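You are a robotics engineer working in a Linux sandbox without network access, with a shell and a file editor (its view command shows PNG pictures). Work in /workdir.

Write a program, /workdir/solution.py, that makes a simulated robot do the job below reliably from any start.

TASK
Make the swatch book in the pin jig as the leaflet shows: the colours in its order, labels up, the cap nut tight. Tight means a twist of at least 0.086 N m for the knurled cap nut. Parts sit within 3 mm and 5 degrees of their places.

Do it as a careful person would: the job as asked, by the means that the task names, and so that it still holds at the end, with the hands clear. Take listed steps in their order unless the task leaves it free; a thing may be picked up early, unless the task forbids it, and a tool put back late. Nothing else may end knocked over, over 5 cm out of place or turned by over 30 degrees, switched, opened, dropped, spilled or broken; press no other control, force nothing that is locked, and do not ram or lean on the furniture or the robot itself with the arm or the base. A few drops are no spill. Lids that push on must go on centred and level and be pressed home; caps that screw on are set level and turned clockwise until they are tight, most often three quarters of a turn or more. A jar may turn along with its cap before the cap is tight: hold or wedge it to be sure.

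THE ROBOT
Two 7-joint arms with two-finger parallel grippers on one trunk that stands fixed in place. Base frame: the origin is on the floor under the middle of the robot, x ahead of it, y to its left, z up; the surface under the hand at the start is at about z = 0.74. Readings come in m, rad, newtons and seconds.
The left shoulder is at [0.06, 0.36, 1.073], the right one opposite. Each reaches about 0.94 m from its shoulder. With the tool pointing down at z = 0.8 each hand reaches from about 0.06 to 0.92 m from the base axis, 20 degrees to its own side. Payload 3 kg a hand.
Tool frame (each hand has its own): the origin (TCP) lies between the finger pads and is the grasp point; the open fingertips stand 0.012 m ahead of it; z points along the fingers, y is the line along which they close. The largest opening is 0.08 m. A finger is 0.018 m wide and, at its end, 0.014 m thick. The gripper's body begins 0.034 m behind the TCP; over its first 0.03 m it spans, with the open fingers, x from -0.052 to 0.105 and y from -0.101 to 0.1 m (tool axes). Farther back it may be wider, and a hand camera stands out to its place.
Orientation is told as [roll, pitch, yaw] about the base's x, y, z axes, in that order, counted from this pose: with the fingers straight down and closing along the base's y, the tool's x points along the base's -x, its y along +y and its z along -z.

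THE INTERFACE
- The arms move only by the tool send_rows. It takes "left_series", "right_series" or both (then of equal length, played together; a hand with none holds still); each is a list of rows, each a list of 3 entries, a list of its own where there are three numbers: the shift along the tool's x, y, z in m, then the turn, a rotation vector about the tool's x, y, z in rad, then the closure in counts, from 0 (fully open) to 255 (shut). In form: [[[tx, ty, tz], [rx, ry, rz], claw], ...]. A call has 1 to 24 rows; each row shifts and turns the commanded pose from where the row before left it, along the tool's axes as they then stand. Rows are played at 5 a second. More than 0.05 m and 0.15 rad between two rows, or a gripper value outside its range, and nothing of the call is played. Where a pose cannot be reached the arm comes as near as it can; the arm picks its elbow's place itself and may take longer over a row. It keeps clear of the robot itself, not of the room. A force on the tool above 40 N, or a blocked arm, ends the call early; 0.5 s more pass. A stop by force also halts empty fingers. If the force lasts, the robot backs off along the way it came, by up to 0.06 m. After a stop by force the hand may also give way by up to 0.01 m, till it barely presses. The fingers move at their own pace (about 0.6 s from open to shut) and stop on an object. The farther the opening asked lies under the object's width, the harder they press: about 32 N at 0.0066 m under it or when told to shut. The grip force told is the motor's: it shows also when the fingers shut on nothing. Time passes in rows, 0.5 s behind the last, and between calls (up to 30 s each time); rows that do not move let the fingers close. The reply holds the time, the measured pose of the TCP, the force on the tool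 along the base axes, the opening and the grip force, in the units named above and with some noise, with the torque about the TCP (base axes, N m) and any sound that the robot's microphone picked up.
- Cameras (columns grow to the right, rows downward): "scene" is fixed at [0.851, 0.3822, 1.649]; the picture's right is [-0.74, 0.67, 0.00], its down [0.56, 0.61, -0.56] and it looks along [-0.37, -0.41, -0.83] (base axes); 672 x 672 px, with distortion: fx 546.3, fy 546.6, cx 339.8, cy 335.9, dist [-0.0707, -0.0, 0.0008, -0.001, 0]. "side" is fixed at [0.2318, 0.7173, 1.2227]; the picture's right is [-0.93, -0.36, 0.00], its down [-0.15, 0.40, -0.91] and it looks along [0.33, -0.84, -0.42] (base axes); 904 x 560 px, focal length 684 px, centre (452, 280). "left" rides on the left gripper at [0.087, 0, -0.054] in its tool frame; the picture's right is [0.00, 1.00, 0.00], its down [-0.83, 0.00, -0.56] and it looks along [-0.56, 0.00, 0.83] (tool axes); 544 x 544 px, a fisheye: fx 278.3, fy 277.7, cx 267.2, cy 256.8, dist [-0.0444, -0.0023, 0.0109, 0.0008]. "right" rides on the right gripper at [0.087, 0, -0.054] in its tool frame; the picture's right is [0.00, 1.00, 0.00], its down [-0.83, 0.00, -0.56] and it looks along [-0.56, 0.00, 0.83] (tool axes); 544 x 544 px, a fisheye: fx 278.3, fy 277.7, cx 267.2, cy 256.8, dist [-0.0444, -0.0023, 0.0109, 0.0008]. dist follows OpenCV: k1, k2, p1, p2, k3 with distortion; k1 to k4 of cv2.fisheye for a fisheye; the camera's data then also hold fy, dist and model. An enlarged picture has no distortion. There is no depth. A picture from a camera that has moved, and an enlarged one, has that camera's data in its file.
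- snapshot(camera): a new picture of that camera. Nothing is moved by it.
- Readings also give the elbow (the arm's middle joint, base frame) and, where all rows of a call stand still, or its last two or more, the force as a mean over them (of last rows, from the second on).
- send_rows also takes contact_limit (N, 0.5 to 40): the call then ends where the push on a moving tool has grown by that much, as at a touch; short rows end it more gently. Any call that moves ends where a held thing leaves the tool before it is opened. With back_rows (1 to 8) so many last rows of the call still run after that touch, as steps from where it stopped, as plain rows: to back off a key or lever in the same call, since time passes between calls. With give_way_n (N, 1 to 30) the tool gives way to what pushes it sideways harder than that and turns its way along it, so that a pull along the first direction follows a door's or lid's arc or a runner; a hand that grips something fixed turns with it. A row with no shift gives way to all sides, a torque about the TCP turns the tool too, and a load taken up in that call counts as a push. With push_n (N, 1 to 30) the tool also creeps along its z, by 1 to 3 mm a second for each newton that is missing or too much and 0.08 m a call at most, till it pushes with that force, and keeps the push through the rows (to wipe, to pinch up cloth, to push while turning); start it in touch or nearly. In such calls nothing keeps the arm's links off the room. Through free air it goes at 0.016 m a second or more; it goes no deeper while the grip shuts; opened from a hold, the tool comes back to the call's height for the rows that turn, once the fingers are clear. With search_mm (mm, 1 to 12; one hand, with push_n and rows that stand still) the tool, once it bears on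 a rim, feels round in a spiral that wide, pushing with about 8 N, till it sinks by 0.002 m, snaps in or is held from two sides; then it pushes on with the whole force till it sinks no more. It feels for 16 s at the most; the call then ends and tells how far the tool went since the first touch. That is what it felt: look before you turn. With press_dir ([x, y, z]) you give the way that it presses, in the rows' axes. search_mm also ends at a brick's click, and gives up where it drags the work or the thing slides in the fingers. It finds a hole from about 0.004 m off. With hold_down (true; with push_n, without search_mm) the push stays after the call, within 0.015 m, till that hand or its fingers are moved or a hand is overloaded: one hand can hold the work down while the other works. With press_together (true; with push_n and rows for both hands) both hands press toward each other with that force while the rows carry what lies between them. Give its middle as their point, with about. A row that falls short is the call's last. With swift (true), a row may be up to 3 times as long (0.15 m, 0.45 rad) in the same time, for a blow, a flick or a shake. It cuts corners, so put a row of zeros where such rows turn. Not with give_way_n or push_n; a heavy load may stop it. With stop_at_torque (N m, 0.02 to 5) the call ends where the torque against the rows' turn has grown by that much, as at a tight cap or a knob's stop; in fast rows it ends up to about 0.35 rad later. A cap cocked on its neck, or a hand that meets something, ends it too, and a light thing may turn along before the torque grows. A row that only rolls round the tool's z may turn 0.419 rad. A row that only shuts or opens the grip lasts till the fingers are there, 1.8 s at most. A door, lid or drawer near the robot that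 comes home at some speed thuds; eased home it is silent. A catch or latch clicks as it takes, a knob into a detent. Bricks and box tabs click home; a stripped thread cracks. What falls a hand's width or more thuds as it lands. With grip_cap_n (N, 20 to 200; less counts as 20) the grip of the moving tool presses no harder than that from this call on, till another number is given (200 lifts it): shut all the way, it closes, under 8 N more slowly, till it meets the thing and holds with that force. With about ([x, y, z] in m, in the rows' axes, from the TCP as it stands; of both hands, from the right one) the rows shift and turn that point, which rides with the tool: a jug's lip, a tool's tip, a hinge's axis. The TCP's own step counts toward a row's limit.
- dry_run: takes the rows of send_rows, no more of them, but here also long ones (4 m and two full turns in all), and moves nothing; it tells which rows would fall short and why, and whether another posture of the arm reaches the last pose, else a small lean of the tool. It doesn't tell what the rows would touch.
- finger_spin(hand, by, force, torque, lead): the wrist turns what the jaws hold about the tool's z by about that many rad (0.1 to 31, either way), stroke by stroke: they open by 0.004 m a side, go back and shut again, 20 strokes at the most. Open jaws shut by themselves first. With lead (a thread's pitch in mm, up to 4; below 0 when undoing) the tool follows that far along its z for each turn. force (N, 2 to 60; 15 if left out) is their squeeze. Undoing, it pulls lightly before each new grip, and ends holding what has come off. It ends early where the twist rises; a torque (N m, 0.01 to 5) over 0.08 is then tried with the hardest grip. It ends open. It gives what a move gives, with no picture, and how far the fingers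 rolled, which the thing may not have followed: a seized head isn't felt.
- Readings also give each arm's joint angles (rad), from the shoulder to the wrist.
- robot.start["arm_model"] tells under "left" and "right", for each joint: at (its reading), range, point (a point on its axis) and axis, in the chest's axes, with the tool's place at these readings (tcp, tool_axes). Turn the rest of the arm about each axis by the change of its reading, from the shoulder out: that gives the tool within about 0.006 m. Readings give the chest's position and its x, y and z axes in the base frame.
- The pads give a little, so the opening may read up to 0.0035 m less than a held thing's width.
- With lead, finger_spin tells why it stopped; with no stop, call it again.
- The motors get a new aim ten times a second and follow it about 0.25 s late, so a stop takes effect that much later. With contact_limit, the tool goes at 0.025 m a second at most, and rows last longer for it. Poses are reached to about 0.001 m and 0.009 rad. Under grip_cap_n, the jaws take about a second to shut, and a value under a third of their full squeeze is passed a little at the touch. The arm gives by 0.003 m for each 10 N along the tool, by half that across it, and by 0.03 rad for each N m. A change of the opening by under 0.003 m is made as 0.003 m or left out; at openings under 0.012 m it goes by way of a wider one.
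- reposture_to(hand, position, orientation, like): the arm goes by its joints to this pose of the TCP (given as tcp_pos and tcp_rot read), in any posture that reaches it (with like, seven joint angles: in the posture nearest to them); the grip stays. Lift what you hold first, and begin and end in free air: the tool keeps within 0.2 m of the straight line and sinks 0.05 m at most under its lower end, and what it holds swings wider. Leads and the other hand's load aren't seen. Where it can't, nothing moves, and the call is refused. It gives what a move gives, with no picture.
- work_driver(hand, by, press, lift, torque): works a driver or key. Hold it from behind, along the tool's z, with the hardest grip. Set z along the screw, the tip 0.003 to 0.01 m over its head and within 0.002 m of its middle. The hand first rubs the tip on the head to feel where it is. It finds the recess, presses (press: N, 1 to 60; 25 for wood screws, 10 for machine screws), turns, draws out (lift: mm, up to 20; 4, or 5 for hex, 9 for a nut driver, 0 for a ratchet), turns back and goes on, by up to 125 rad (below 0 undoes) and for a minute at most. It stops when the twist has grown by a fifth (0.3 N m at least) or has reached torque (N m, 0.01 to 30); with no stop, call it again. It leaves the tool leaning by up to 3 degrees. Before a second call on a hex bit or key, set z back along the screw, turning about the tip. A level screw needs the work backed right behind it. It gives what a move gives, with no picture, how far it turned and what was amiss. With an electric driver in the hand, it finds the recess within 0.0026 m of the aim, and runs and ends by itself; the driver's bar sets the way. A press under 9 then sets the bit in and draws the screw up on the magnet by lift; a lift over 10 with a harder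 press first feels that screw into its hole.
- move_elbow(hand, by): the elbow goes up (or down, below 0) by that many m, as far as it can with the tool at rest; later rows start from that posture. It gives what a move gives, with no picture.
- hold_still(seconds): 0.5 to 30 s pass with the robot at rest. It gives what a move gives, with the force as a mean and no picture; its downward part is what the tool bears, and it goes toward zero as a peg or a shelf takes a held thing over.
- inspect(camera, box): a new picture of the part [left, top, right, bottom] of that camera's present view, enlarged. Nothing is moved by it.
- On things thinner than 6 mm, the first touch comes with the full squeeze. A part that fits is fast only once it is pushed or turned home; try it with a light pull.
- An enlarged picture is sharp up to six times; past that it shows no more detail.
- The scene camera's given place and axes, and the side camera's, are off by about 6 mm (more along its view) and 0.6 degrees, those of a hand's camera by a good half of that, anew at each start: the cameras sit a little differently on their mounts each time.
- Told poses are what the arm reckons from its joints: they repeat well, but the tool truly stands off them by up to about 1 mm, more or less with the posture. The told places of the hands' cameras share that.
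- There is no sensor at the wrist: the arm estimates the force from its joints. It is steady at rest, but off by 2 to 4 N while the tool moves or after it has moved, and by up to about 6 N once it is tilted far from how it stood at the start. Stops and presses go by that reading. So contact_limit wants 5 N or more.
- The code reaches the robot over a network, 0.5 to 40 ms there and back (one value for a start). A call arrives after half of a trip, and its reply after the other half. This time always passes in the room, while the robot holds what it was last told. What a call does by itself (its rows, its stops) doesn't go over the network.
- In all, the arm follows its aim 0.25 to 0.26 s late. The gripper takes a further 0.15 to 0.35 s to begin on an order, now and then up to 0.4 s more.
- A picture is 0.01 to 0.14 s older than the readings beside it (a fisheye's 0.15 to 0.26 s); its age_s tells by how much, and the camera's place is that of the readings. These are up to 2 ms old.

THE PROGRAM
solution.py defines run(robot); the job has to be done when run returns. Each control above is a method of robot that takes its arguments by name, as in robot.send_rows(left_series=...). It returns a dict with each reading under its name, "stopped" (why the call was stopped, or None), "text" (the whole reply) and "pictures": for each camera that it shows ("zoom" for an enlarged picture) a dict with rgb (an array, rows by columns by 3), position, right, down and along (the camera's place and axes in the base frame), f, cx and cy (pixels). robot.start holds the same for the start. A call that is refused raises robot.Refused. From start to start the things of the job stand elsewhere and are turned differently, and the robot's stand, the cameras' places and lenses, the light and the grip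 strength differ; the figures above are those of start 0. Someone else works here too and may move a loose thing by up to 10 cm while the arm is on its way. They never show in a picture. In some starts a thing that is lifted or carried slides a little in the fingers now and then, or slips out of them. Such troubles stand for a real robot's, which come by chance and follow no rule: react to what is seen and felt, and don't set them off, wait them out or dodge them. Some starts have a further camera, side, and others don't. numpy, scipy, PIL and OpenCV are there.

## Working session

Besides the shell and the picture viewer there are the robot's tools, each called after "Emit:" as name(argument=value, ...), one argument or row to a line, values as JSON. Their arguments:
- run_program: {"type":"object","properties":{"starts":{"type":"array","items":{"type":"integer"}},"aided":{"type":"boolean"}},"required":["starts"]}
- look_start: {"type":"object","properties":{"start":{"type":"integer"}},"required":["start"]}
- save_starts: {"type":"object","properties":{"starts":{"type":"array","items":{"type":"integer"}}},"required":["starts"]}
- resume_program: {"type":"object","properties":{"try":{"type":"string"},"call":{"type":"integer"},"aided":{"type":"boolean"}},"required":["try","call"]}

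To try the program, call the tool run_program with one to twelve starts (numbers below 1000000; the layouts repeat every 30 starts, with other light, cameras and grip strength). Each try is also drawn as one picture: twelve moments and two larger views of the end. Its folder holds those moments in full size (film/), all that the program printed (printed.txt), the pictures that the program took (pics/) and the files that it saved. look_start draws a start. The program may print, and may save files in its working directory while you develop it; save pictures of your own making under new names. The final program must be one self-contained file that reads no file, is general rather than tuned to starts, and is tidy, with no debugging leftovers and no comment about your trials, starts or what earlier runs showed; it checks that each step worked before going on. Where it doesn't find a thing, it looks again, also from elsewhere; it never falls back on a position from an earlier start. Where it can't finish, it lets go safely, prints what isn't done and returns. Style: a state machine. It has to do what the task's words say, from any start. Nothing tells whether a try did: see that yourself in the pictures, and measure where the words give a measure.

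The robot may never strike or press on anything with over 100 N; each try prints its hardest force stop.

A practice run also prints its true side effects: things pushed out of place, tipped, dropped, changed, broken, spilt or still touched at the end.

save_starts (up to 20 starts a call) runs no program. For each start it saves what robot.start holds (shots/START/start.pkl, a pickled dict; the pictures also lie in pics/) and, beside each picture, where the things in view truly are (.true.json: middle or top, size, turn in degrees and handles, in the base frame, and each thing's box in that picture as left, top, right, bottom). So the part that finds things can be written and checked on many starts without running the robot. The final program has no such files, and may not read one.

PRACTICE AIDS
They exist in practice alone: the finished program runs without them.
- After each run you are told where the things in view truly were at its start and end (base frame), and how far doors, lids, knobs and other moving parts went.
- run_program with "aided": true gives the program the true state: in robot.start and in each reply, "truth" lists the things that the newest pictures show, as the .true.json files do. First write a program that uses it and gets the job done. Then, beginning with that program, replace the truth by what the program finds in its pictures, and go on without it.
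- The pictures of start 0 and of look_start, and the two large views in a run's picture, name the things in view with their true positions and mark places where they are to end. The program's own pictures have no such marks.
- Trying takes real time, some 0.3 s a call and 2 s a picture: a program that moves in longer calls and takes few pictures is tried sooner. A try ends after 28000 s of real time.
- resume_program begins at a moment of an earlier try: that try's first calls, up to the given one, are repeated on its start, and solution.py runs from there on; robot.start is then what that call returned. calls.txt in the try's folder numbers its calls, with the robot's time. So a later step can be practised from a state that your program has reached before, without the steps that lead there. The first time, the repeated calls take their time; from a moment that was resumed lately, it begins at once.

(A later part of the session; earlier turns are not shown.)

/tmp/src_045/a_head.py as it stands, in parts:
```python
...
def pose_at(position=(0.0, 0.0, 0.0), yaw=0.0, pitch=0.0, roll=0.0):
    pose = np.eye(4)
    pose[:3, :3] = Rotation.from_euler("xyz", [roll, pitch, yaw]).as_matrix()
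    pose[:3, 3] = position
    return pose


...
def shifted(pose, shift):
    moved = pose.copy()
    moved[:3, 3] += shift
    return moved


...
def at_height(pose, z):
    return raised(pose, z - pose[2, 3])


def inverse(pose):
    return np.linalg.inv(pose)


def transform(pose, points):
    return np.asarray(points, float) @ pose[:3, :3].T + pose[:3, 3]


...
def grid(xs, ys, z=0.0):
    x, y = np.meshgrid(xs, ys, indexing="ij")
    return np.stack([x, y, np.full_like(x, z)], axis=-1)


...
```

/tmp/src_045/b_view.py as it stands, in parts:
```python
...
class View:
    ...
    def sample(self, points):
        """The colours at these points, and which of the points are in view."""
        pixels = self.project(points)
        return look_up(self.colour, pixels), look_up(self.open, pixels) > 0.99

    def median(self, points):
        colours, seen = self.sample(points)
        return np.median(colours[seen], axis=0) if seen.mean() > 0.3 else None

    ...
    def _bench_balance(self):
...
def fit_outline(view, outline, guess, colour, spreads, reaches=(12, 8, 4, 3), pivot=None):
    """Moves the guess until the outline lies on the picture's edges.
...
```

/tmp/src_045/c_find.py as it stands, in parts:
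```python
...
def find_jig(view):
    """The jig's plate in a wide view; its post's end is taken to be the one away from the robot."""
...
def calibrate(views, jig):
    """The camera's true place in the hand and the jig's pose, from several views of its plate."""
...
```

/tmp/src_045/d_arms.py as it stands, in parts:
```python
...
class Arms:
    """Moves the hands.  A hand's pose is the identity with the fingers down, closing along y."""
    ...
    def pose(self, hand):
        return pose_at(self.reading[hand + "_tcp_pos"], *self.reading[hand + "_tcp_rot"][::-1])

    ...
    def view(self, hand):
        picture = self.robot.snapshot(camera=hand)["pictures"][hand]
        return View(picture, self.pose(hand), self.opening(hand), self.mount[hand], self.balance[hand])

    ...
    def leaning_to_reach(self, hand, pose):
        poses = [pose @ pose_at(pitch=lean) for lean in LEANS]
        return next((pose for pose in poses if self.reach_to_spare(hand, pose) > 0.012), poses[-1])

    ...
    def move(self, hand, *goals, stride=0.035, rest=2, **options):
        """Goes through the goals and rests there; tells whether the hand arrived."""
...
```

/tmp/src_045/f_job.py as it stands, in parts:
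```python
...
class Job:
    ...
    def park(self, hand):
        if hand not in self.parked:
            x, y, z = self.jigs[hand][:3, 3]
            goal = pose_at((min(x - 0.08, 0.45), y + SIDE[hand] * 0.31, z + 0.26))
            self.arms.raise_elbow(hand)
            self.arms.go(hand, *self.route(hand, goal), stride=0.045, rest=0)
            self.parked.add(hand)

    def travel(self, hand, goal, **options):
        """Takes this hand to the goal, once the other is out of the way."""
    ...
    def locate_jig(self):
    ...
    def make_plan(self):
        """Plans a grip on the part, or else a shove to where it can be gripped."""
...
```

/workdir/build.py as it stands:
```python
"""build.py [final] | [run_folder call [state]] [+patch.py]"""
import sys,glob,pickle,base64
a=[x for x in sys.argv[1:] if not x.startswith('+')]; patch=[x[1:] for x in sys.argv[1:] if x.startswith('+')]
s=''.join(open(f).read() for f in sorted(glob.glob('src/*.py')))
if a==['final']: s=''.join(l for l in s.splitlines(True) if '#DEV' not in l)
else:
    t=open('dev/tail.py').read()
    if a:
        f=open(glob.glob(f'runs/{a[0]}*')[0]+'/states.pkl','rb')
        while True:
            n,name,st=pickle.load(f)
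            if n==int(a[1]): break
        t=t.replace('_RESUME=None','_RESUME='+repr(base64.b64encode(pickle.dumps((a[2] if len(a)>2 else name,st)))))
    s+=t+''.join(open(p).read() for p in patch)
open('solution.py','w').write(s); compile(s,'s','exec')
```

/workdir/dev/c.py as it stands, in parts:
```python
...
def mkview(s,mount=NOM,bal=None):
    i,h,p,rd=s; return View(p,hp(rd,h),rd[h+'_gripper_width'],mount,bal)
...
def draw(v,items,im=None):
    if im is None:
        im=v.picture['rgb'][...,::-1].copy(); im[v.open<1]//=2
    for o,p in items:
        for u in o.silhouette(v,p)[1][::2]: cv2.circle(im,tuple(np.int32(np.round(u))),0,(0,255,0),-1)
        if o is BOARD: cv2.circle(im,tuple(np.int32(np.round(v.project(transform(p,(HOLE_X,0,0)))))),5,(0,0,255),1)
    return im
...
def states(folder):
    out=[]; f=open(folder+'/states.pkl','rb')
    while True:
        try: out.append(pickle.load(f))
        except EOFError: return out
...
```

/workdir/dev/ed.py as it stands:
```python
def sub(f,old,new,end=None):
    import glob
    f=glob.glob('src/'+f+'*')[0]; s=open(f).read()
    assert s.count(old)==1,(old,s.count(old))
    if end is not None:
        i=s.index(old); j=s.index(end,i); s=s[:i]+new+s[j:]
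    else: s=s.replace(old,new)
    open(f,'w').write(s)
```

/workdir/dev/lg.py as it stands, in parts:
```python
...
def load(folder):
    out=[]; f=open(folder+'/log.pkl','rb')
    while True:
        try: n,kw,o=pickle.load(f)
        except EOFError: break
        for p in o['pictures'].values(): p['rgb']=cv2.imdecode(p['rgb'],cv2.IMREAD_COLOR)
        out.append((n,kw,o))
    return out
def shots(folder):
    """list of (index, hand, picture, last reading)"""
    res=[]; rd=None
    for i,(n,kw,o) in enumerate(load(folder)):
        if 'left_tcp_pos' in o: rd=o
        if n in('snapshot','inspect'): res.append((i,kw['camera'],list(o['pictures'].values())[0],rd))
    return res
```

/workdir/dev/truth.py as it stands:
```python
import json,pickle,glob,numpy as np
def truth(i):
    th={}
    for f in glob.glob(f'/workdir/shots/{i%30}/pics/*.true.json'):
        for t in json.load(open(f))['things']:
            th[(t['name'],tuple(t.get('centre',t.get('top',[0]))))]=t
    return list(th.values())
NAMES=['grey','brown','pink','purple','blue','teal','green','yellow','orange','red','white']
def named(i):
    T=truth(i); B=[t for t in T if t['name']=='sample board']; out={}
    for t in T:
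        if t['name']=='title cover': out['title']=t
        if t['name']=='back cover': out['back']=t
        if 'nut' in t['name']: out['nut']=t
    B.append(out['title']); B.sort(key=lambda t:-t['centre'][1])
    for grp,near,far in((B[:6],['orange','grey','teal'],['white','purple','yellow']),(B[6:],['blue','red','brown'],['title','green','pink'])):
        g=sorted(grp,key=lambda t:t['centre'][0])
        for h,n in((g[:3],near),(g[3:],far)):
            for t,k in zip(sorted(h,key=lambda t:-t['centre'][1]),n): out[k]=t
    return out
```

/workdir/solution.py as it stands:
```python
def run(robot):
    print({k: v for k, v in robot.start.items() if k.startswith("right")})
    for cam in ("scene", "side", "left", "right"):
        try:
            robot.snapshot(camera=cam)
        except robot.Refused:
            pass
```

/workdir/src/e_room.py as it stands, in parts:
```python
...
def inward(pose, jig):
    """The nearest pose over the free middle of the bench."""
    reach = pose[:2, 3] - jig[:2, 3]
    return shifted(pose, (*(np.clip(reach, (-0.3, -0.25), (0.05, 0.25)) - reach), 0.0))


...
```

View /workdir/v/a.png

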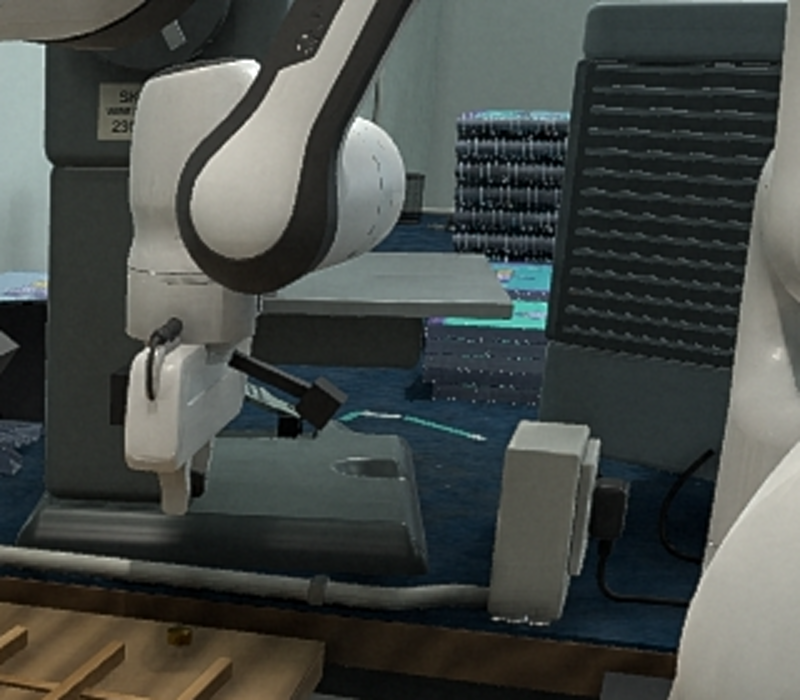

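```bash
cd /workdir && cat dev/tail.py | sed -n 1,200p | tail -45; ls dev
```

```text
            except Exception as e: t=repr(e)
            if t: R._note(n+' '+t)
            return r
        G[n]=g
    F=lambda f:f"{_P(f.pose)} s={f.support:.2f} c={f.colour}"
    wrap('find_boards',lambda r,v,names,*a:' '.join(f"{n} {F(f)} rel={getattr(f,'rel',[0])[0]:.2f} ev={getattr(f,'evidence','')}" for n,f in r.items()) if len(names)==1 else str({n:round(f.support,2) for n,f in r.items()}))
    wrap('fit_held_board',lambda r,v,*a:'None' if r is None else f"{_P(inverse(v.hand_pose)@r.pose)} s={r.support:.2f}")
    import sys
    wrap('fit_outline',lambda r,v,o,g,*a:f"jig d={_P(inverse(g)@r.pose)} s={r.support:.2f}" if sys._getframe(2).f_code.co_name=='look_at_jig' else '')
    wrap('shows_label',lambda r,v,*a:f'{v.label:.3f}')
    wrap('shows_bore',lambda r,v,*a:f'{v.bore:.2f}')
    wrap('bench_limits',lambda r,*a:str(np.array(r)))
    wrap('find_nuts',lambda r,*a:str(np.round(np.array(r)*1000,1).tolist()))
    wrap('calibrate',lambda r,*a:'None' if r is None else _P(r[0])+' '+_P(r[1]))
def _state(job):
    return {k:v for k,v in job.__dict__.items() if k not in('robot','arms','sighted','plan') and not callable(v)},{k:v for k,v in job.arms.__dict__.items() if k not in('robot','reading')},job.plan and job.plan.__dict__,{n:f.__dict__ for n,f in job.sighted.items()}
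_RESUME=None
def run(robot):
    R=_Rec(robot); _spy(R)
    if _RESUME:
        import base64
        name,(j,a,b,sg)=_pk.loads(base64.b64decode(_RESUME))
        job=Job.__new__(Job); job.labelled=set(); job.overturned=False; job.__dict__.update(j); job.robot=R; job.arms=Arms.__new__(Arms); job.arms.__dict__.update(a); job.arms.robot=R; job.arms.reading=robot.start
        if 'left_tcp_pos' not in robot.start: job.arms.reading=R.hold_still(seconds=.5)
        job.sighted={}; job.plan=b and Plan(**b)
        for n,d in sg.items(): job.sighted[n]=Fit.__new__(Fit); job.sighted[n].__dict__.update(d)
    else: job=Job(R); name='locate_jig'
    sf=open('states.pkl','wb'); depth=[0]
    def wrap(n):
        f=getattr(job,n)
        def g():
            if not depth[0]: R._note(f'== {n} {job.todo[:1]}'); _pk.dump((R._n-1,n,_state(job)),sf); sf.flush()
            depth[0]+=1
            try: return f()
            except Setback as e:
                if depth[0]==1: R._note(f'SETBACK {e}')
                raise
            finally: depth[0]-=1
        setattr(job,n,g)
    import inspect as _i
    for n,f in list(Job.__dict__.items()):
        if _i.isfunction(f) and f.__code__.co_argcount==1 and n!='run': wrap(n)
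    if '_patch' in globals(): _patch(job,R)
    if _RESUME: job.locate_jig=getattr(job,name)
    job.run()
bal.py
base0.py
base1.py
c.py
col.py
dr.py
e1.py
e2.py
e3.py
e4.py
e5.py
e6.py
ed.py
elb.py
elb2.py
ev.py
jigs.json
lg.py
lint.py
low.py
nut.py
p1.py
p_drop.py
p_el.py
p_flip.py
p_one.py
p_probe.py
p_s.py
p_t.py
p_tq.py
p_x.py
p_z.py
q.py
smoke.py
t1.py
t10.py
t11.py
t12.py
t13.py
t2.py
t3.py
t4.py
t5.py
t6.py
t7.py
t8.py
t9.py
tail.py
tr.py
tri.py
tri2.py
truth.py
vn.py
vw.py
z.py
z2.py
z3.py
```

```bash
cd /workdir && cat > dev/pl.py <<'E'
"""replan every pick of the recent runs; save / compare"""
from c import *
def mkjob(st):
    j,a,b,sg=st; job=Job.__new__(Job); job.__dict__.update(j); job.arms=Arms.__new__(Arms); job.arms.__dict__.update(a)
    job.robot=type('R',(),{'_note':staticmethod(lambda s:None)}); job.sighted={}
    for n,d in sg.items(): job.sighted[n]=Fit.__new__(Fit); job.sighted[n].__dict__.update(d)
    return job
def one(f):
    out={}
    for n,name,st in states(f):
        if name in('pick','shove'):
            job=mkjob(st); job.make_plan(); p=job.plan
            rel=(inverse(job.jig)@job.sighted[job.part].pose)[:2,3]
            out[f[5:],n,job.part]=(np.round(rel*1000).tolist(),p and (p.hand,np.round(p.pose[:3,3]*1000).tolist(),np.round(np.degrees(Rotation.from_matrix(p.pose[:3,:3]).as_euler('xyz'))).tolist(),p.way is not None),p and round(float(p.cost),1))
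    return out
if __name__=='__main__':
    from multiprocessing import Pool
    R={}
    for o in Pool(4).map(one,sorted(glob.glob('runs/037*')+glob.glob('runs/04[457]*'))): R.update(o)
    if sys.argv[1]=='save': pickle.dump(R,open('/tmp/pl.pkl','wb')); [print(k,v) for k,v in R.items() if k[2]==NUT and v[0][1]<-350]
    else:
        O=pickle.load(open('/tmp/pl.pkl','rb'))
        for k in R:
            if R[k][1]!=O[k][1]: print(k,O[k],'->',R[k][1:])
E
nproc; time python dev/pl.py save
```

```text
2multiprocessing.pool.RemoteTraceback: 
"""
Traceback (most recent call last):
  File "/workdir/dev/pl.py", line 12, in one
    job=mkjob(st); job.make_plan(); p=job.plan
                   ~~~~~~~~~~~~~^^
  File "<string>", line 1302, in make_plan
NameError: name '_P' is not defined. Did you mean: '_C'?
"""

The above exception was the direct cause of the following exception:

Traceback (most recent call last):
  File "/workdir/dev/pl.py", line 19, in <module>
    for o in Pool(4).map(one,sorted(glob.glob('runs/037*')+glob.glob('runs/04[457]*'))): R.update(o)
             ~~~~~~~~~~~^^^^^^^^^^^^^^^^^^^^^^^^^^^^^^^^^^^^^^^^^^^^^^^^^^^^^^^^^^^^^^^
NameError: name '_P' is not defined

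real	0m1.432s
user	0m1.695s
sys	0m0.233s
```

```bash
cd /workdir && sed -i 's/^from c import \*/from c import *\nimport c; c._P=lambda p:""/; s/Pool(4)/Pool(2)/' dev/pl.py && time python dev/pl.py save
```

```text
('037_start121', 359, 'cap nut') ([29.0, -390.0], ('right', [-0.0, 1.0, 14.0], [0.0, -6.0, -90.0], False), 0.5)
('037_start122', 317, 'cap nut') ([143.0, -388.0], ('right', [-0.0, 1.0, 14.0], [0.0, -6.0, -90.0], False), 0.5)
('037_start125', 324, 'cap nut') ([-166.0, -361.0], ('right', [0.0, 0.0, 14.0], [0.0, 0.0, 15.0], False), 0.0)
('037_start128', 329, 'cap nut') ([-121.0, -377.0], ('right', [0.0, 0.0, 14.0], [0.0, 0.0, 0.0], False), 0.0)
('037_start131', 310, 'cap nut') ([61.0, -389.0], ('right', [-0.0, 1.0, 14.0], [0.0, -6.0, -90.0], False), 0.5)
('037_start138', 351, 'cap nut') ([-83.0, -371.0], ('right', [0.0, 0.0, 14.0], [0.0, 0.0, 0.0], False), 0.0)
('037_start140', 365, 'cap nut') ([127.0, -376.0], ('right', [0.0, 0.0, 14.0], [0.0, 0.0, 0.0], False), 0.0)
('037_start146', 313, 'cap nut') ([-75.0, -410.0], ('right', [-0.0, 3.0, 16.0], [0.0, -17.0, -90.0], False), 1.1)
('044_start127', 339, 'cap nut') ([173.0, -363.0], ('right', [0.0, 0.0, 14.0], [0.0, 0.0, 0.0], False), 0.0)
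('044_start130', 319, 'cap nut') ([-58.0, -366.0], ('right', [0.0, 0.0, 14.0], [0.0, 0.0, 0.0], False), 0.0)
('044_start132', 343, 'cap nut') ([112.0, -357.0], ('right', [0.0, 0.0, 14.0], [0.0, 0.0, -15.0], False), 0.0)
('044_start136', 320, 'cap nut') ([18.0, -405.0], ('right', [-0.0, 2.0, 15.0], [0.0, -11.0, -90.0], False), 0.8)
('044_start137', 336, 'cap nut') ([-110.0, -417.0], ('right', [-0.0, 3.0, 16.0], [0.0, -17.0, -90.0], False), 1.1)
('044_start139', 321, 'cap nut') ([-14.0, -377.0], ('right', [0.0, 0.0, 14.0], [0.0, 0.0, 0.0], False), 0.0)
('044_start142', 345, 'cap nut') ([143.0, -386.0], ('right', [-0.0, 1.0, 14.0], [0.0, -6.0, -90.0], False), 0.5)
('045_start144', 326, 'cap nut') ([-149.0, -358.0], ('right', [0.0, 0.0, 14.0], [0.0, 0.0, -75.0], False), 0.1)
('045_start145', 305, 'cap nut') ([-181.0, -375.0], ('right', [0.0, 0.0, 14.0], [0.0, 0.0, 0.0], False), 0.0)
('045_start147', 288, 'cap nut') ([-152.0, -391.0], ('right', [-0.0, 1.0, 14.0], [0.0, -6.0, -90.0], False), 0.5)
('045_start148', 313, 'cap nut') ([-63.0, -399.0], ('right', [0.0, 1.0, 15.0], [0.0, 9.0, 90.0], False), 0.6)
('045_start149', 500, 'cap nut') ([-73.0, -380.0], ('right', [0.0, 0.0, 14.0], [0.0, 0.0, 0.0], False), 0.0)
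('045_start170', 327, 'cap nut') ([123.0, -377.0], ('right', [0.0, 0.0, 14.0], [0.0, 0.0, 0.0], False), 0.0)
('045_start176', 290, 'cap nut') ([-75.0, -411.0], ('right', [-0.0, 3.0, 16.0], [0.0, -17.0, -90.0], False), 1.1)
('045_start179', 333, 'cap nut') ([-75.0, -380.0], ('right', [-0.0, 1.0, 14.0], [0.0, -6.0, -90.0], False), 0.5)
('047_start181', 310, 'cap nut') ([28.0, -390.0], ('right', [-0.0, 1.0, 14.0], [0.0, -6.0, -90.0], False), 0.5)
('047_start182', 428, 'cap nut') ([145.0, -387.0], ('right', [-0.0, 1.0, 14.0], [0.0, -6.0, -90.0], False), 0.5)
('047_start185', 345, 'cap nut') ([-165.0, -362.0], ('right', [0.0, 0.0, 14.0], [0.0, 0.0, 15.0], False), 0.0)
('047_start187', 357, 'cap nut') ([173.0, -363.0], ('right', [0.0, 0.0, 14.0], [0.0, 0.0, 0.0], False), 0.0)
('047_start188', 438, 'cap nut') ([-121.0, -377.0], ('right', [0.0, 0.0, 14.0], [0.0, 0.0, 0.0], False), 0.0)
('047_start190', 363, 'cap nut') ([-55.0, -367.0], ('right', [0.0, 0.0, 14.0], [0.0, 0.0, 0.0], False), 0.0)
real	1m0.447s
user	1m53.905s
sys	0m0.396s
```

```bash
cd /workdir && python - <<'E'
import sys
sys.path.insert(0,'dev')
from ed import sub
sub('e', '''    """The hand's body, camera and wrist, and the room that its fingers close through."""''', '''    """The hand's body, camera, flange and wrist, and the room that its fingers close through."""''')
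sub('e', '''             ((-0.065, 0.065), (-0.065, 0.065), (0.1, 0.3))]''', '''             ((-0.045, 0.045), (-0.09, 0.09), (0.1, 0.17)),
             ((-0.065, 0.065), (-0.065, 0.065), (0.1, 0.3))]''')
sub('e', 'hand.corners[:4]', 'hand.corners[:5]')
sub('e', 'linprog((0.0, 0.0, 1.0), -places', 'linprog(places.mean(axis=0), -places')
sub('f', '''        depth = 0.035 if self.held is None else 0.007 - self.held[2, 3] + abs(self.held[2, 1]) * BOARD_WIDTH / 2
        ends = [at_height(pose, max(pose[2, 3], over_pins + depth)) for pose in (start, goal)]
        return [ends[0], *(inward(end, self.jig) for end in ends), ends[1], goal]
''', '''        depth = 0.014 if self.held is None else 0.007 - self.held[2, 3] + abs(self.held[2, 1]) * BOARD_WIDTH / 2
        ends = [at_least(pose, over_pins + depth) for pose in (start, goal)]
        middle = [at_least(inward(end, self.jig), over_pins + 0.035 * (self.held is None)) for end in ends]
        return [ends[0], *middle, ends[1], goal]
''')
sub('a', '''def inverse(pose):''', '''def at_least(pose, z):
    return at_height(pose, max(pose[2, 3], z))


def inverse(pose):''')
sub('b', '''    def _bench_balance(self):
''', '''    def _bench_balance(self):
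        """The camera's colour cast; the hand's white body gives a first guess by which to tell the wood."""
''')
sub('b', '''        colours, wood = colours[seen], WOOD
''', '''        body, _ = self.sample(transform(self.hand_pose, grid([-0.023], np.linspace(-0.02, 0.02, 81), 0.049)[0]))
        colours, wood = colours[seen], WOOD + np.median(body, axis=0)
''')
sub('c', '''    if fit.support < 0.4:
        return None, fit''', '''    if fit.support < 0.4 or transform(fit.pose, BOARD.points)[:, 2].min() < BENCH_Z - 0.01:
        return None, fit''')
sub('f', '''    def locate_jig(self):
        for hand, shift in itertools.product(HANDS, ((0, 0, 0), (0.08, 0, 0.03), (-0.12, 0, 0), (0.04, 0, -0.03))):
            self.arms.go(hand, shifted(self.arms.aim[hand], shift))''', '''    def locate_jig(self):
        for hand in self.jigs:
            self.park(hand)
        for hand, shift in itertools.product(HANDS, ((0, 0, 0), (0.08, 0, 0.03), (-0.12, 0, 0), (0.04, 0, -0.03))):
            self.arms.move(hand, shifted(self.arms.aim[hand], shift))''')
sub('f', '''            except (Setback, self.robot.Refused) as trouble:
''', '''            except Exception as trouble:    # whatever went wrong, the hands must not be left as they are
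''')
E
python dev/pl.py cmp; cat > dev/bal2.py <<'E'
from c import *
O={(r[0],r[2]):r[3] for r in pickle.load(open('/tmp/bal.pkl','rb'))}
for f in sorted({k[0] for k in O}):
    for s in shots('runs/'+f):
        if (f,s[0]) in O:
            b=mkview(s).balance
            if np.abs(b-O[f,s[0]])[1:].max()>0.004: print(f,s[0],O[f,s[0]],b)
S=shots('runs/047_start209')
for s in S[:5]:
    j=find_jig(mkview(s)); print(s[0],s[1],j and (j.pose[:3,3],j.support,j.colour))
print(calibrate([mkview(s) for s in S[5:8]],pose_at((.6705,-.129,.748))))
E
python dev/bal2.py
```

```text
('037_start125', 324, 'cap nut') ([-166.0, -361.0], ('right', [0.0, 0.0, 14.0], [0.0, 0.0, 15.0], False), 0.0) -> (('right', [0.0, 0.0, 14.0], [0.0, 0.0, -75.0], False), 0.1)
('037_start128', 329, 'cap nut') ([-121.0, -377.0], ('right', [0.0, 0.0, 14.0], [0.0, 0.0, 0.0], False), 0.0) -> (('right', [0.0, 0.0, 14.0], [0.0, 0.0, -90.0], False), 0.2)
('037_start138', 351, 'cap nut') ([-83.0, -371.0], ('right', [0.0, 0.0, 14.0], [0.0, 0.0, 0.0], False), 0.0) -> (('right', [0.0, 0.0, 14.0], [0.0, 0.0, -90.0], False), 0.2)
('037_start140', 365, 'cap nut') ([127.0, -376.0], ('right', [0.0, 0.0, 14.0], [0.0, 0.0, 0.0], False), 0.0) -> (('right', [0.0, 0.0, 14.0], [0.0, 0.0, -90.0], False), 0.2)
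('044_start127', 339, 'cap nut') ([173.0, -363.0], ('right', [0.0, 0.0, 14.0], [0.0, 0.0, 0.0], False), 0.0) -> (('right', [0.0, 0.0, 14.0], [0.0, 0.0, -90.0], False), 0.2)
('044_start130', 319, 'cap nut') ([-58.0, -366.0], ('right', [0.0, 0.0, 14.0], [0.0, 0.0, 0.0], False), 0.0) -> (('right', [0.0, 0.0, 14.0], [0.0, 0.0, -90.0], False), 0.2)
('044_start132', 343, 'cap nut') ([112.0, -357.0], ('right', [0.0, 0.0, 14.0], [0.0, 0.0, -15.0], False), 0.0) -> (('right', [0.0, 0.0, 14.0], [0.0, 0.0, -75.0], False), 0.1)
('044_start139', 321, 'cap nut') ([-14.0, -377.0], ('right', [0.0, 0.0, 14.0], [0.0, 0.0, 0.0], False), 0.0) -> (('right', [0.0, 0.0, 14.0], [0.0, 0.0, -90.0], False), 0.2)
('045_start145', 305, 'cap nut') ([-181.0, -375.0], ('right', [0.0, 0.0, 14.0], [0.0, 0.0, 0.0], False), 0.0) -> (('right', [0.0, 0.0, 14.0], [0.0, 0.0, -90.0], False), 0.2)
('045_start149', 500, 'cap nut') ([-73.0, -380.0], ('right', [0.0, 0.0, 14.0], [0.0, 0.0, 0.0], False), 0.0) -> (('right', [0.0, 0.0, 14.0], [0.0, 0.0, -90.0], False), 0.2)
('045_start170', 327, 'cap nut') ([123.0, -377.0], ('right', [0.0, 0.0, 14.0], [0.0, 0.0, 0.0], False), 0.0) -> (('right', [0.0, 0.0, 14.0], [0.0, 0.0, -90.0], False), 0.2)
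('047_start185', 345, 'cap nut') ([-165.0, -362.0], ('right', [0.0, 0.0, 14.0], [0.0, 0.0, 15.0], False), 0.0) -> (('right', [0.0, 0.0, 14.0], [0.0, 0.0, -75.0], False), 0.1)
('047_start186', 85, 'pink') ([92.0, -347.0], ('right', [19.0, 0.0, 5.0], [0.0, 0.0, 0.0], False), 0.0) -> (('right', [10.0, 0.0, 5.0], [0.0, 0.0, 0.0], False), 0.2)
('047_start187', 357, 'cap nut') ([173.0, -363.0], ('right', [0.0, 0.0, 14.0], [0.0, 0.0, 0.0], False), 0.0) -> (('right', [0.0, 0.0, 14.0], [0.0, 0.0, -90.0], False), 0.2)
('047_start188', 438, 'cap nut') ([-121.0, -377.0], ('right', [0.0, 0.0, 14.0], [0.0, 0.0, 0.0], False), 0.0) -> (('right', [0.0, 0.0, 14.0], [0.0, 0.0, -90.0], False), 0.2)
('047_start190', 363, 'cap nut') ([-55.0, -367.0], ('right', [0.0, 0.0, 14.0], [0.0, 0.0, 0.0], False), 0.0) -> (('right', [0.0, 0.0, 14.0], [0.0, 0.0, -90.0], False), 0.2)
047_start209 2 [ 4.888  0.037 -0.15 ] [4.476 0.215 0.094]
047_start209 4 [ 5.104  0.058 -0.122] [4.521 0.212 0.092]
047_start209 6 [ 4.486  0.091 -0.061] [4.636 0.21  0.082]
047_start209 8 [ 4.926  0.038 -0.15 ] [4.512 0.214 0.093]
2 left (array([ 0.677, -0.123,  0.748]), 0.9345238095238095, array([-0.093, -0.17 , -0.128], dtype=float32))
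4 left (array([ 0.679, -0.124,  0.747]), 0.9464285714285714, array([-0.021, -0.161, -0.124], dtype=float32))
6 left (array([ 0.677, -0.124,  0.747]), 0.9166666666666666, array([-0.131, -0.167, -0.116], dtype=float32))
8 left (array([ 0.677, -0.123,  0.748]), 0.9404761904761905, array([-0.092, -0.168, -0.128], dtype=float32))
10 right (array([ 0.671, -0.129,  0.748]), 0.9724137931034482, array([ 0.051, -0.126, -0.096], dtype=float32))
(array([[ 0.001,  0.827,  0.562, -0.087],
       [ 1.   , -0.005,  0.005,  0.002],
       [ 0.007,  0.562, -0.827,  0.054],
       [ 0.   ,  0.   ,  0.   ,  1.   ]]), array([[ 1.   ,  0.005, -0.   ,  0.678],
       [-0.005,  1.   , -0.   , -0.12 ],
       [ 0.   ,  0.   ,  1.   ,  0.748],
       [ 0.   ,  0.   ,  0.   ,  1.   ]]))
```

```bash
cd /workdir && cat > dev/p_cal.py <<'E'

def _patch(job,R):
    def cal():
        for hand in HANDS:
            side=SIDE[hand]; views=[]
            for yaw in (0.9 * side, -1.3 * side, 0.0):
                job.travel(hand, job.jigs[hand] @ pose_at((0.0, 0.0, 0.1), yaw, -0.1))
                views.append(job.arms.view(hand))
            _, job.jigs[hand] = calibrate(views, job.jig)
            for h in (0.095, 0.06, 0.035, 0.095):
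                job.arms.go(hand, job.arms.leaning_to_reach(hand, job.jig @ pose_at((0.01, 0.0, h))), stride=0.015, rest=3)
                job.arms.view(hand)
        return job.finish
    job.calibrate_cameras=cal
E
python build.py +dev/p_cal.py && python dev/lint.py
```

```text
unused ['str', 'bool'] long []
```

Emit:
run_program(
  starts=[188,180,186,187],
  aided=true,
)

```text
start 188: the program ran to its end; ended at 47 s after 35 calls; force stops 0; side effects: none; picture: runs/049_start188/film.png
truly, at the start (base frame, m): back cover middle [0.514, 0.214, 0.776], turned -94.0 degrees; sample board middle [0.449, 0.169, 0.755], turned -87.0 degrees; sample board middle [0.451, -0.356, 0.755], turned -93.0 degrees; sample board middle [0.607, -0.367, 0.755], turned -95.0 degrees; sample board middle [0.605, 0.177, 0.755], turned -86.0 degrees; sample board middle [0.463, -0.192, 0.755], turned -94.0 degrees; sample board middle [0.453, 0.087, 0.755], turned -88.0 degrees; sample board middle [0.613, -0.286, 0.755], turned -93.0 degrees; sample board middle [0.609, 0.095, 0.755], turned -88.0 degrees; sample board middle [0.445, 0.251, 0.755], turned -87.0 degrees; sample board middle [0.457, -0.274, 0.755], turned -94.0 degrees; sample board middle [0.6, 0.259, 0.755], turned -88.0 degrees; title cover middle [0.619, -0.204, 0.755], turned -94.0 degrees; knurled cap nut middle [0.458, -0.449, 0.746], turned 109.0 degrees; punched section middle [0.569, 0.38, 0.829], turned -90.0 degrees; back board middle [0.507, 0.38, 0.829], turned -90.0 degrees
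truly, at the end (base frame, m): back cover middle [0.514, 0.214, 0.776], turned -94.0 degrees; sample board middle [0.449, 0.169, 0.755], turned -87.0 degrees; sample board middle [0.451, -0.356, 0.755], turned -93.0 degrees; sample board middle [0.607, -0.367, 0.755], turned -95.0 degrees; sample board middle [0.605, 0.177, 0.755], turned -86.0 degrees; sample board middle [0.463, -0.192, 0.755], turned -94.0 degrees; sample board middle [0.453, 0.087, 0.755], turned -88.0 degrees; sample board middle [0.613, -0.286, 0.755], turned -93.0 degrees; sample board middle [0.609, 0.095, 0.755], turned -88.0 degrees; sample board middle [0.445, 0.251, 0.755], turned -87.0 degrees; sample board middle [0.457, -0.274, 0.755], turned -94.0 degrees; sample board middle [0.6, 0.259, 0.755], turned -88.0 degrees; title cover middle [0.619, -0.204, 0.755], turned -94.0 degrees; knurled cap nut middle [0.458, -0.449, 0.746], turned 109.0 degrees; punched section middle [0.445, 0.38, 0.829], turned -90.0 degrees; back board middle [0.507, 0.38, 0.829], turned -90.0 degrees
truly, parts that move: stitcher flywheel turns from 0 (shut) to 360 (open) degrees: -0 at the start, -0 to -0 on the way, -0 at the end
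Not done: back cover, grey, brown, pink, purple, blue, teal, green, yellow, orange, red, white, title cover, cap nut

start 180: the program ran to its end; ended at 46 s after 35 calls; force stops 0; side effects: none; picture: runs/049_start180/film.png
truly, at the start (base frame, m): back cover middle [0.51, -0.211, 0.775], turned 39.0 degrees; sample board middle [0.514, 0.159, 0.755], turned -87.0 degrees; sample board middle [0.54, -0.417, 0.755], turned -87.0 degrees; sample board middle [0.696, -0.409, 0.755], turned -89.0 degrees; sample board middle [0.67, 0.167, 0.755], turned -86.0 degrees; sample board middle [0.532, -0.253, 0.755], turned -88.0 degrees; sample board middle [0.518, 0.077, 0.755], turned -88.0 degrees; sample board middle [0.692, -0.327, 0.755], turned -86.0 degrees; sample board middle [0.674, 0.085, 0.755], turned -88.0 degrees; sample board middle [0.51, 0.241, 0.755], turned -87.0 degrees; sample board middle [0.536, -0.335, 0.755], turned -87.0 degrees; sample board middle [0.665, 0.249, 0.755], turned -88.0 degrees; title cover middle [0.688, -0.245, 0.755], turned -87.0 degrees; knurled cap nut middle [0.44, -0.323, 0.746], turned 71.0 degrees; stitcher flywheel middle [0.59, -0.588, 1.195], turned to -0.0 degrees (shut 0.0, open 360.0); drying rack middle [0.592, 0.163, 0.747], turned -87.0 degrees
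truly, at the end (base frame, m): back cover middle [0.51, -0.211, 0.775], turned 39.0 degrees; sample board middle [0.514, 0.159, 0.755], turned -87.0 degrees; sample board middle [0.54, -0.417, 0.755], turned -87.0 degrees; sample board middle [0.696, -0.409, 0.755], turned -89.0 degrees; sample board middle [0.67, 0.167, 0.755], turned -86.0 degrees; sample board middle [0.532, -0.253, 0.755], turned -88.0 degrees; sample board middle [0.518, 0.077, 0.755], turned -88.0 degrees; sample board middle [0.692, -0.327, 0.755], turned -86.0 degrees; sample board middle [0.674, 0.085, 0.755], turned -88.0 degrees; sample board middle [0.51, 0.241, 0.755], turned -87.0 degrees; sample board middle [0.536, -0.335, 0.755], turned -87.0 degrees; sample board middle [0.665, 0.249, 0.755], turned -88.0 degrees; title cover middle [0.688, -0.245, 0.755], turned -87.0 degrees; knurled cap nut middle [0.44, -0.323, 0.746], turned 71.0 degrees; punched section middle [0.495, 0.38, 0.829], turned -90.0 degrees; back board middle [0.557, 0.38, 0.829], turned -90.0 degrees
truly, parts that move: stitcher flywheel turns from 0 (shut) to 360 (open) degrees: -0 at the start, -0 to -0 on the way, -0 at the end; stitcher driver slides from 0 (shut) to 28 (open) mm: -0 at the start, -0 to -0 on the way, -0 at the end
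Not done: back cover, grey, brown, pink, purple, blue, teal, green, yellow, orange, red, white, title cover, cap nut

start 186: the program ran to its end; ended at 44 s after 35 calls; force stops 0; side effects: none; picture: runs/049_start186/film.png
truly, at the start (base frame, m): back cover middle [0.534, -0.241, 0.776], turned 9.0 degrees; sample board middle [0.473, 0.179, 0.755], turned -95.0 degrees; sample board middle [0.516, -0.403, 0.755], turned -94.0 degrees; sample board middle [0.671, -0.416, 0.755], turned -96.0 degrees; sample board middle [0.628, 0.164, 0.755], turned -94.0 degrees; sample board middle [0.529, -0.24, 0.755], turned -95.0 degrees; sample board middle [0.465, 0.097, 0.755], turned -96.0 degrees; sample board middle [0.678, -0.335, 0.755], turned -94.0 degrees; sample board middle [0.62, 0.083, 0.755], turned -96.0 degrees; sample board middle [0.48, 0.26, 0.755], turned -95.0 degrees; sample board middle [0.522, -0.321, 0.755], turned -94.0 degrees; sample board middle [0.636, 0.246, 0.755], turned -96.0 degrees; title cover middle [0.685, -0.253, 0.755], turned -95.0 degrees; knurled cap nut middle [0.393, -0.241, 0.746], turned -164.0 degrees; drying rack middle [0.55, 0.172, 0.747], turned -95.0 degrees; drying rack middle [0.6, -0.328, 0.747], turned -95.0 degrees
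truly, at the end (base frame, m): back cover middle [0.534, -0.241, 0.776], turned 9.0 degrees; sample board middle [0.473, 0.179, 0.755], turned -95.0 degrees; sample board middle [0.516, -0.403, 0.755], turned -94.0 degrees; sample board middle [0.671, -0.416, 0.755], turned -96.0 degrees; sample board middle [0.628, 0.164, 0.755], turned -94.0 degrees; sample board middle [0.529, -0.24, 0.755], turned -95.0 degrees; sample board middle [0.465, 0.097, 0.755], turned -96.0 degrees; sample board middle [0.678, -0.335, 0.755], turned -94.0 degrees; sample board middle [0.62, 0.083, 0.755], turned -96.0 degrees; sample board middle [0.48, 0.26, 0.755], turned -95.0 degrees; sample board middle [0.522, -0.321, 0.755], turned -94.0 degrees; sample board middle [0.636, 0.246, 0.755], turned -96.0 degrees; title cover middle [0.685, -0.253, 0.755], turned -95.0 degrees; knurled cap nut middle [0.393, -0.241, 0.746], turned -164.0 degrees; punched section middle [0.445, 0.38, 0.829], turned -90.0 degrees; back board middle [0.507, 0.38, 0.829], turned -90.0 degrees
truly, parts that move: stitcher flywheel turns from 0 (shut) to 360 (open) degrees: -0 at the start, -0 to -0 on the way, -0 at the end
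Not done: back cover, grey, brown, pink, purple, blue, teal, green, yellow, orange, red, white, title cover, cap nut

start 187: the program ran to its end; ended at 47 s after 36 calls; force stops 0; side effects: none; picture: runs/049_start187/film.png
truly, at the start (base frame, m): back cover middle [0.337, -0.34, 0.776], turned 170.0 degrees; sample board middle [0.368, 0.176, 0.755], turned -88.0 degrees; sample board middle [0.378, -0.361, 0.755], turned -96.0 degrees; sample board middle [0.533, -0.38, 0.755], turned -98.0 degrees; sample board middle [0.524, 0.18, 0.755], turned -87.0 degrees; sample board middle [0.398, -0.198, 0.755], turned -97.0 degrees; sample board middle [0.37, 0.094, 0.755], turned -89.0 degrees; sample board middle [0.543, -0.298, 0.755], turned -96.0 degrees; sample board middle [0.526, 0.098, 0.755], turned -89.0 degrees; sample board middle [0.366, 0.257, 0.755], turned -88.0 degrees; sample board middle [0.388, -0.28, 0.755], turned -96.0 degrees; sample board middle [0.522, 0.262, 0.755], turned -89.0 degrees; title cover middle [0.553, -0.217, 0.755], turned -97.0 degrees; knurled cap nut middle [0.649, -0.434, 0.746], turned 12.0 degrees; stitcher flywheel middle [0.44, -0.588, 1.195], turned to -0.0 degrees (shut 0.0, open 360.0); drying rack middle [0.466, -0.289, 0.747], turned -97.0 degrees
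truly, at the end (base frame, m): back cover middle [0.337, -0.34, 0.776], turned 170.0 degrees; sample board middle [0.368, 0.176, 0.755], turned -88.0 degrees; sample board middle [0.378, -0.361, 0.755], turned -96.0 degrees; sample board middle [0.533, -0.38, 0.755], turned -98.0 degrees; sample board middle [0.524, 0.18, 0.755], turned -87.0 degrees; sample board middle [0.398, -0.198, 0.755], turned -97.0 degrees; sample board middle [0.37, 0.094, 0.755], turned -89.0 degrees; sample board middle [0.543, -0.298, 0.755], turned -96.0 degrees; sample board middle [0.526, 0.098, 0.755], turned -89.0 degrees; sample board middle [0.366, 0.257, 0.755], turned -88.0 degrees; sample board middle [0.388, -0.28, 0.755], turned -96.0 degrees; sample board middle [0.522, 0.262, 0.755], turned -89.0 degrees; title cover middle [0.553, -0.217, 0.755], turned -97.0 degrees; knurled cap nut middle [0.649, -0.434, 0.746], turned 12.0 degrees; back board middle [0.407, 0.38, 0.829], turned -90.0 degrees; punched section middle [0.345, 0.38, 0.829], turned -90.0 degrees
truly, parts that move: stitcher flywheel turns from 0 (shut) to 360 (open) degrees: -0 at the start, -0 to -0 on the way, -0 at the end
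Not done: back cover, grey, brown, pink, purple, blue, teal, green, yellow, orange, red, white, title cover, cap nut
```

```bash
cd /workdir && cat > dev/cal.py <<'E'
from c import *
def P(p): return f"{np.round(p[:3,3]*1000,1)} {np.round(np.degrees(Rotation.from_matrix(p[:3,:3]).as_euler('xyz')),2)}"
T=[]
for f in sorted(glob.glob('runs/049*')):
    L=load(f); st=L[0][2]; S=shots(f); print(f, [t['centre'] for t in st.get('truth',[]) if 'jig' in t['name']])
    jig0=states(f)[-1][2][0]['jigs']
    for h in HANDS:
        m0=states(f)[0][2][1]['mount'][h]
        ss=[s for s in S if s[1]==h][-7:]
        for use in ([0,1,2],[0,1,2,5]):
            m,j=calibrate([mkview(ss[k],m0) for k in use],jig0[h])
            print(' ',h,use,P(m),P(j))
            out=[]
            for s in ss[3:]:
                v=mkview(s,m); fit=fit_outline(v,PLATE,j,PLATE_BLUE,(0.003, 0.003, 0.001, 0.001, 0.001, 0.02), (8, 4, 3))
                out.append(f"{np.round(1000*(transform(fit.pose,(HOLE_X,0,0))-transform(j,(HOLE_X,0,0))),1)} s{fit.support:.2f}")
                if s is ss[5] and len(use)==4 and len(T)<3: T.append(draw(v,[(PLATE,fit.pose)])[:380,40:500])
            print('      ',*out)
cv2.imwrite('v/a.png',np.hstack(T))
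E
python dev/cal.py
```

```text
runs/049_start180 []
  left [0, 1, 2] [-87.7   1.4  55.5] [145.63  -0.15  90.04] [628.  -70.1 748. ] [ 0.   -0.    0.03]
       [-0.5 -0.1  0.1] s0.94 [-0.5 -0.2 -0.1] s0.88 [-0.7  0.3  0.1] s0.89 [-0.7  0.1  0.1] s0.95
  left [0, 1, 2, 5] [-86.7   0.7  55.9] [145.9   -0.3   90.16] [628.  -70.1 748. ] [0.   0.   0.12]
       [-0.2 -0.1 -0.1] s0.95 [-0.1 -0.3 -0.4] s0.88 [-0.1  0.1 -0. ] s0.89 [-0.4  0.  -0.2] s0.93
  right [0, 1, 2] [-86.6   5.6  53.5] [146.01   0.79  90.16] [627.9 -70.4 748. ] [0.   0.   0.02]
       [-0.3  0.3  0.4] s0.92 [-0.1  0.3  0.2] s0.90 [-0.   0.6  0.2] s0.87 [-0.2  0.1  0. ] s0.95
  right [0, 1, 2, 5] [-86.5   4.6  53.4] [145.99   0.51  90.22] [627.9 -70.3 748. ] [0.   0.   0.11]
       [-0.2  0.1  0.3] s0.89 [-0.  -0.1  0.1] s0.89 [-0.   0.2  0.1] s0.86 [-0.1 -0.1 -0.1] s0.93
runs/049_start186 []
  left [0, 1, 2] [-83.4   2.5  52. ] [145.85  -0.32  89.99] [577.8 -70.5 748. ] [-0.   -0.   -0.33]
       [-0.6 -0.1  0. ] s0.90 [-0.4  0.2 -0.2] s0.86 [-0.3 -0.  -0.1] s0.89 [-0.5  0.   0. ] s0.89
  left [0, 1, 2, 5] [-83.    2.6  52.3] [145.98  -0.24  90.08] [577.7 -70.5 748. ] [-0.   0.  -0.2]
       [-0.5 -0.1  0. ] s0.89 [-0.2  0.2 -0.2] s0.88 [-0.   0.  -0.1] s0.89 [-0.4  0.   0. ] s0.89
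  right [0, 1, 2] [-84.5  -1.9  48.8] [145.9    0.04  89.96] [578.  -70.2 748. ] [-0.   -0.    0.36]
       [ 0.2 -0.4 -0.1] s0.81 [-0.2 -0.2 -0.2] s0.89 [ 0.  -0.2 -0.3] s0.85 [ 0.  -0.3 -0.2] s0.87
  right [0, 1, 2, 5] [-84.4  -1.7  49.2] [146.01   0.07  89.9 ] [577.9 -70.2 748. ] [-0.   -0.    0.29]
       [-0.1 -0.4  0.2] s0.84 [-0.3 -0.1  0. ] s0.89 [ 0.  -0.1 -0.1] s0.86 [-0.1 -0.3  0. ] s0.87
runs/049_start187 []
  left [0, 1, 2] [-83.7   0.1  51.9] [145.79  -0.09  89.98] [477.6 -69.  748. ] [ 0.   -0.    0.32]
       [-0.1 -0.1  0.2] s0.92 [ 0.3 -0.   0.2] s0.91 [0.2 0.1 0.5] s0.88 [0.1 0.1 0.2] s0.96
  left [0, 1, 2, 5] [-83.9  -0.1  51.6] [145.7   -0.17  89.93] [477.7 -69.  748. ] [ 0.   -0.    0.25]
       [-0.1 -0.1  0. ] s0.92 [ 0.2 -0.1  0. ] s0.89 [0.1 0.  0.3] s0.88 [0.  0.1 0. ] s0.95
  right [0, 1, 2] [-87.8  -0.3  54.2] [146.16   0.04  89.97] [478.2 -69.4 748. ] [ 0.   -0.   -0.05]
       [-0.3 -0.2  0.1] s0.94 [-0.2 -0.1 -0.1] s0.92 [-0.6  0.1  0. ] s0.91 [-0.6 -0.3 -0.1] s0.94
  right [0, 1, 2, 5] [-86.9  -0.7  54.7] [146.43  -0.05  90.03] [478.2 -69.4 748. ] [0.   0.   0.01]
       [-0.  -0.2 -0. ] s0.92 [ 0.2 -0.2 -0.3] s0.91 [-0.1  0.  -0.1] s0.90 [-0.4 -0.3 -0.3] s0.94
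runs/049_start188 []
  left [0, 1, 2] [-89.5  -1.7  56.6] [145.56  -0.3   89.97] [577.7 -69.9 748. ] [ 0.    0.   -0.09]
       [-0.5 -0.1 -0. ] s0.92 [-0.2 -0.1 -0.2] s0.89 [-0.4 -0.3 -0.5] s0.90 [-0.4 -0.1 -0.2] s0.90
  left [0, 1, 2, 5] [-89.   -0.5  57.3] [145.77   0.03  89.88] [577.4 -70.  748. ] [ 0.    0.   -0.08]
       [-0.3 -0.   0.1] s0.90 [ 0.   0.1 -0. ] s0.87 [-0.  -0.  -0.2] s0.89 [-0.3 -0.1  0. ] s0.93
  right [0, 1, 2] [-88.3  -2.9  54.7] [145.46  -0.33  90.06] [577.9 -70.9 748. ] [-0.    0.    0.11]
       [-0.5  0.1  0.3] s0.95 [-0.4  0.2 -0.1] s0.92 [-0.1  0.3  0.3] s0.90 [-0.5 -0.2  0.4] s0.95
  right [0, 1, 2, 5] [-88.1  -3.6  54.5] [145.47  -0.51  90.09] [578.  -70.9 748. ] [-0.    0.    0.11]
       [-0.4  0.1  0.1] s0.95 [-0.3  0.  -0.2] s0.92 [-0.   0.   0.1] s0.90 [-0.4 -0.2  0.2] s0.95
```

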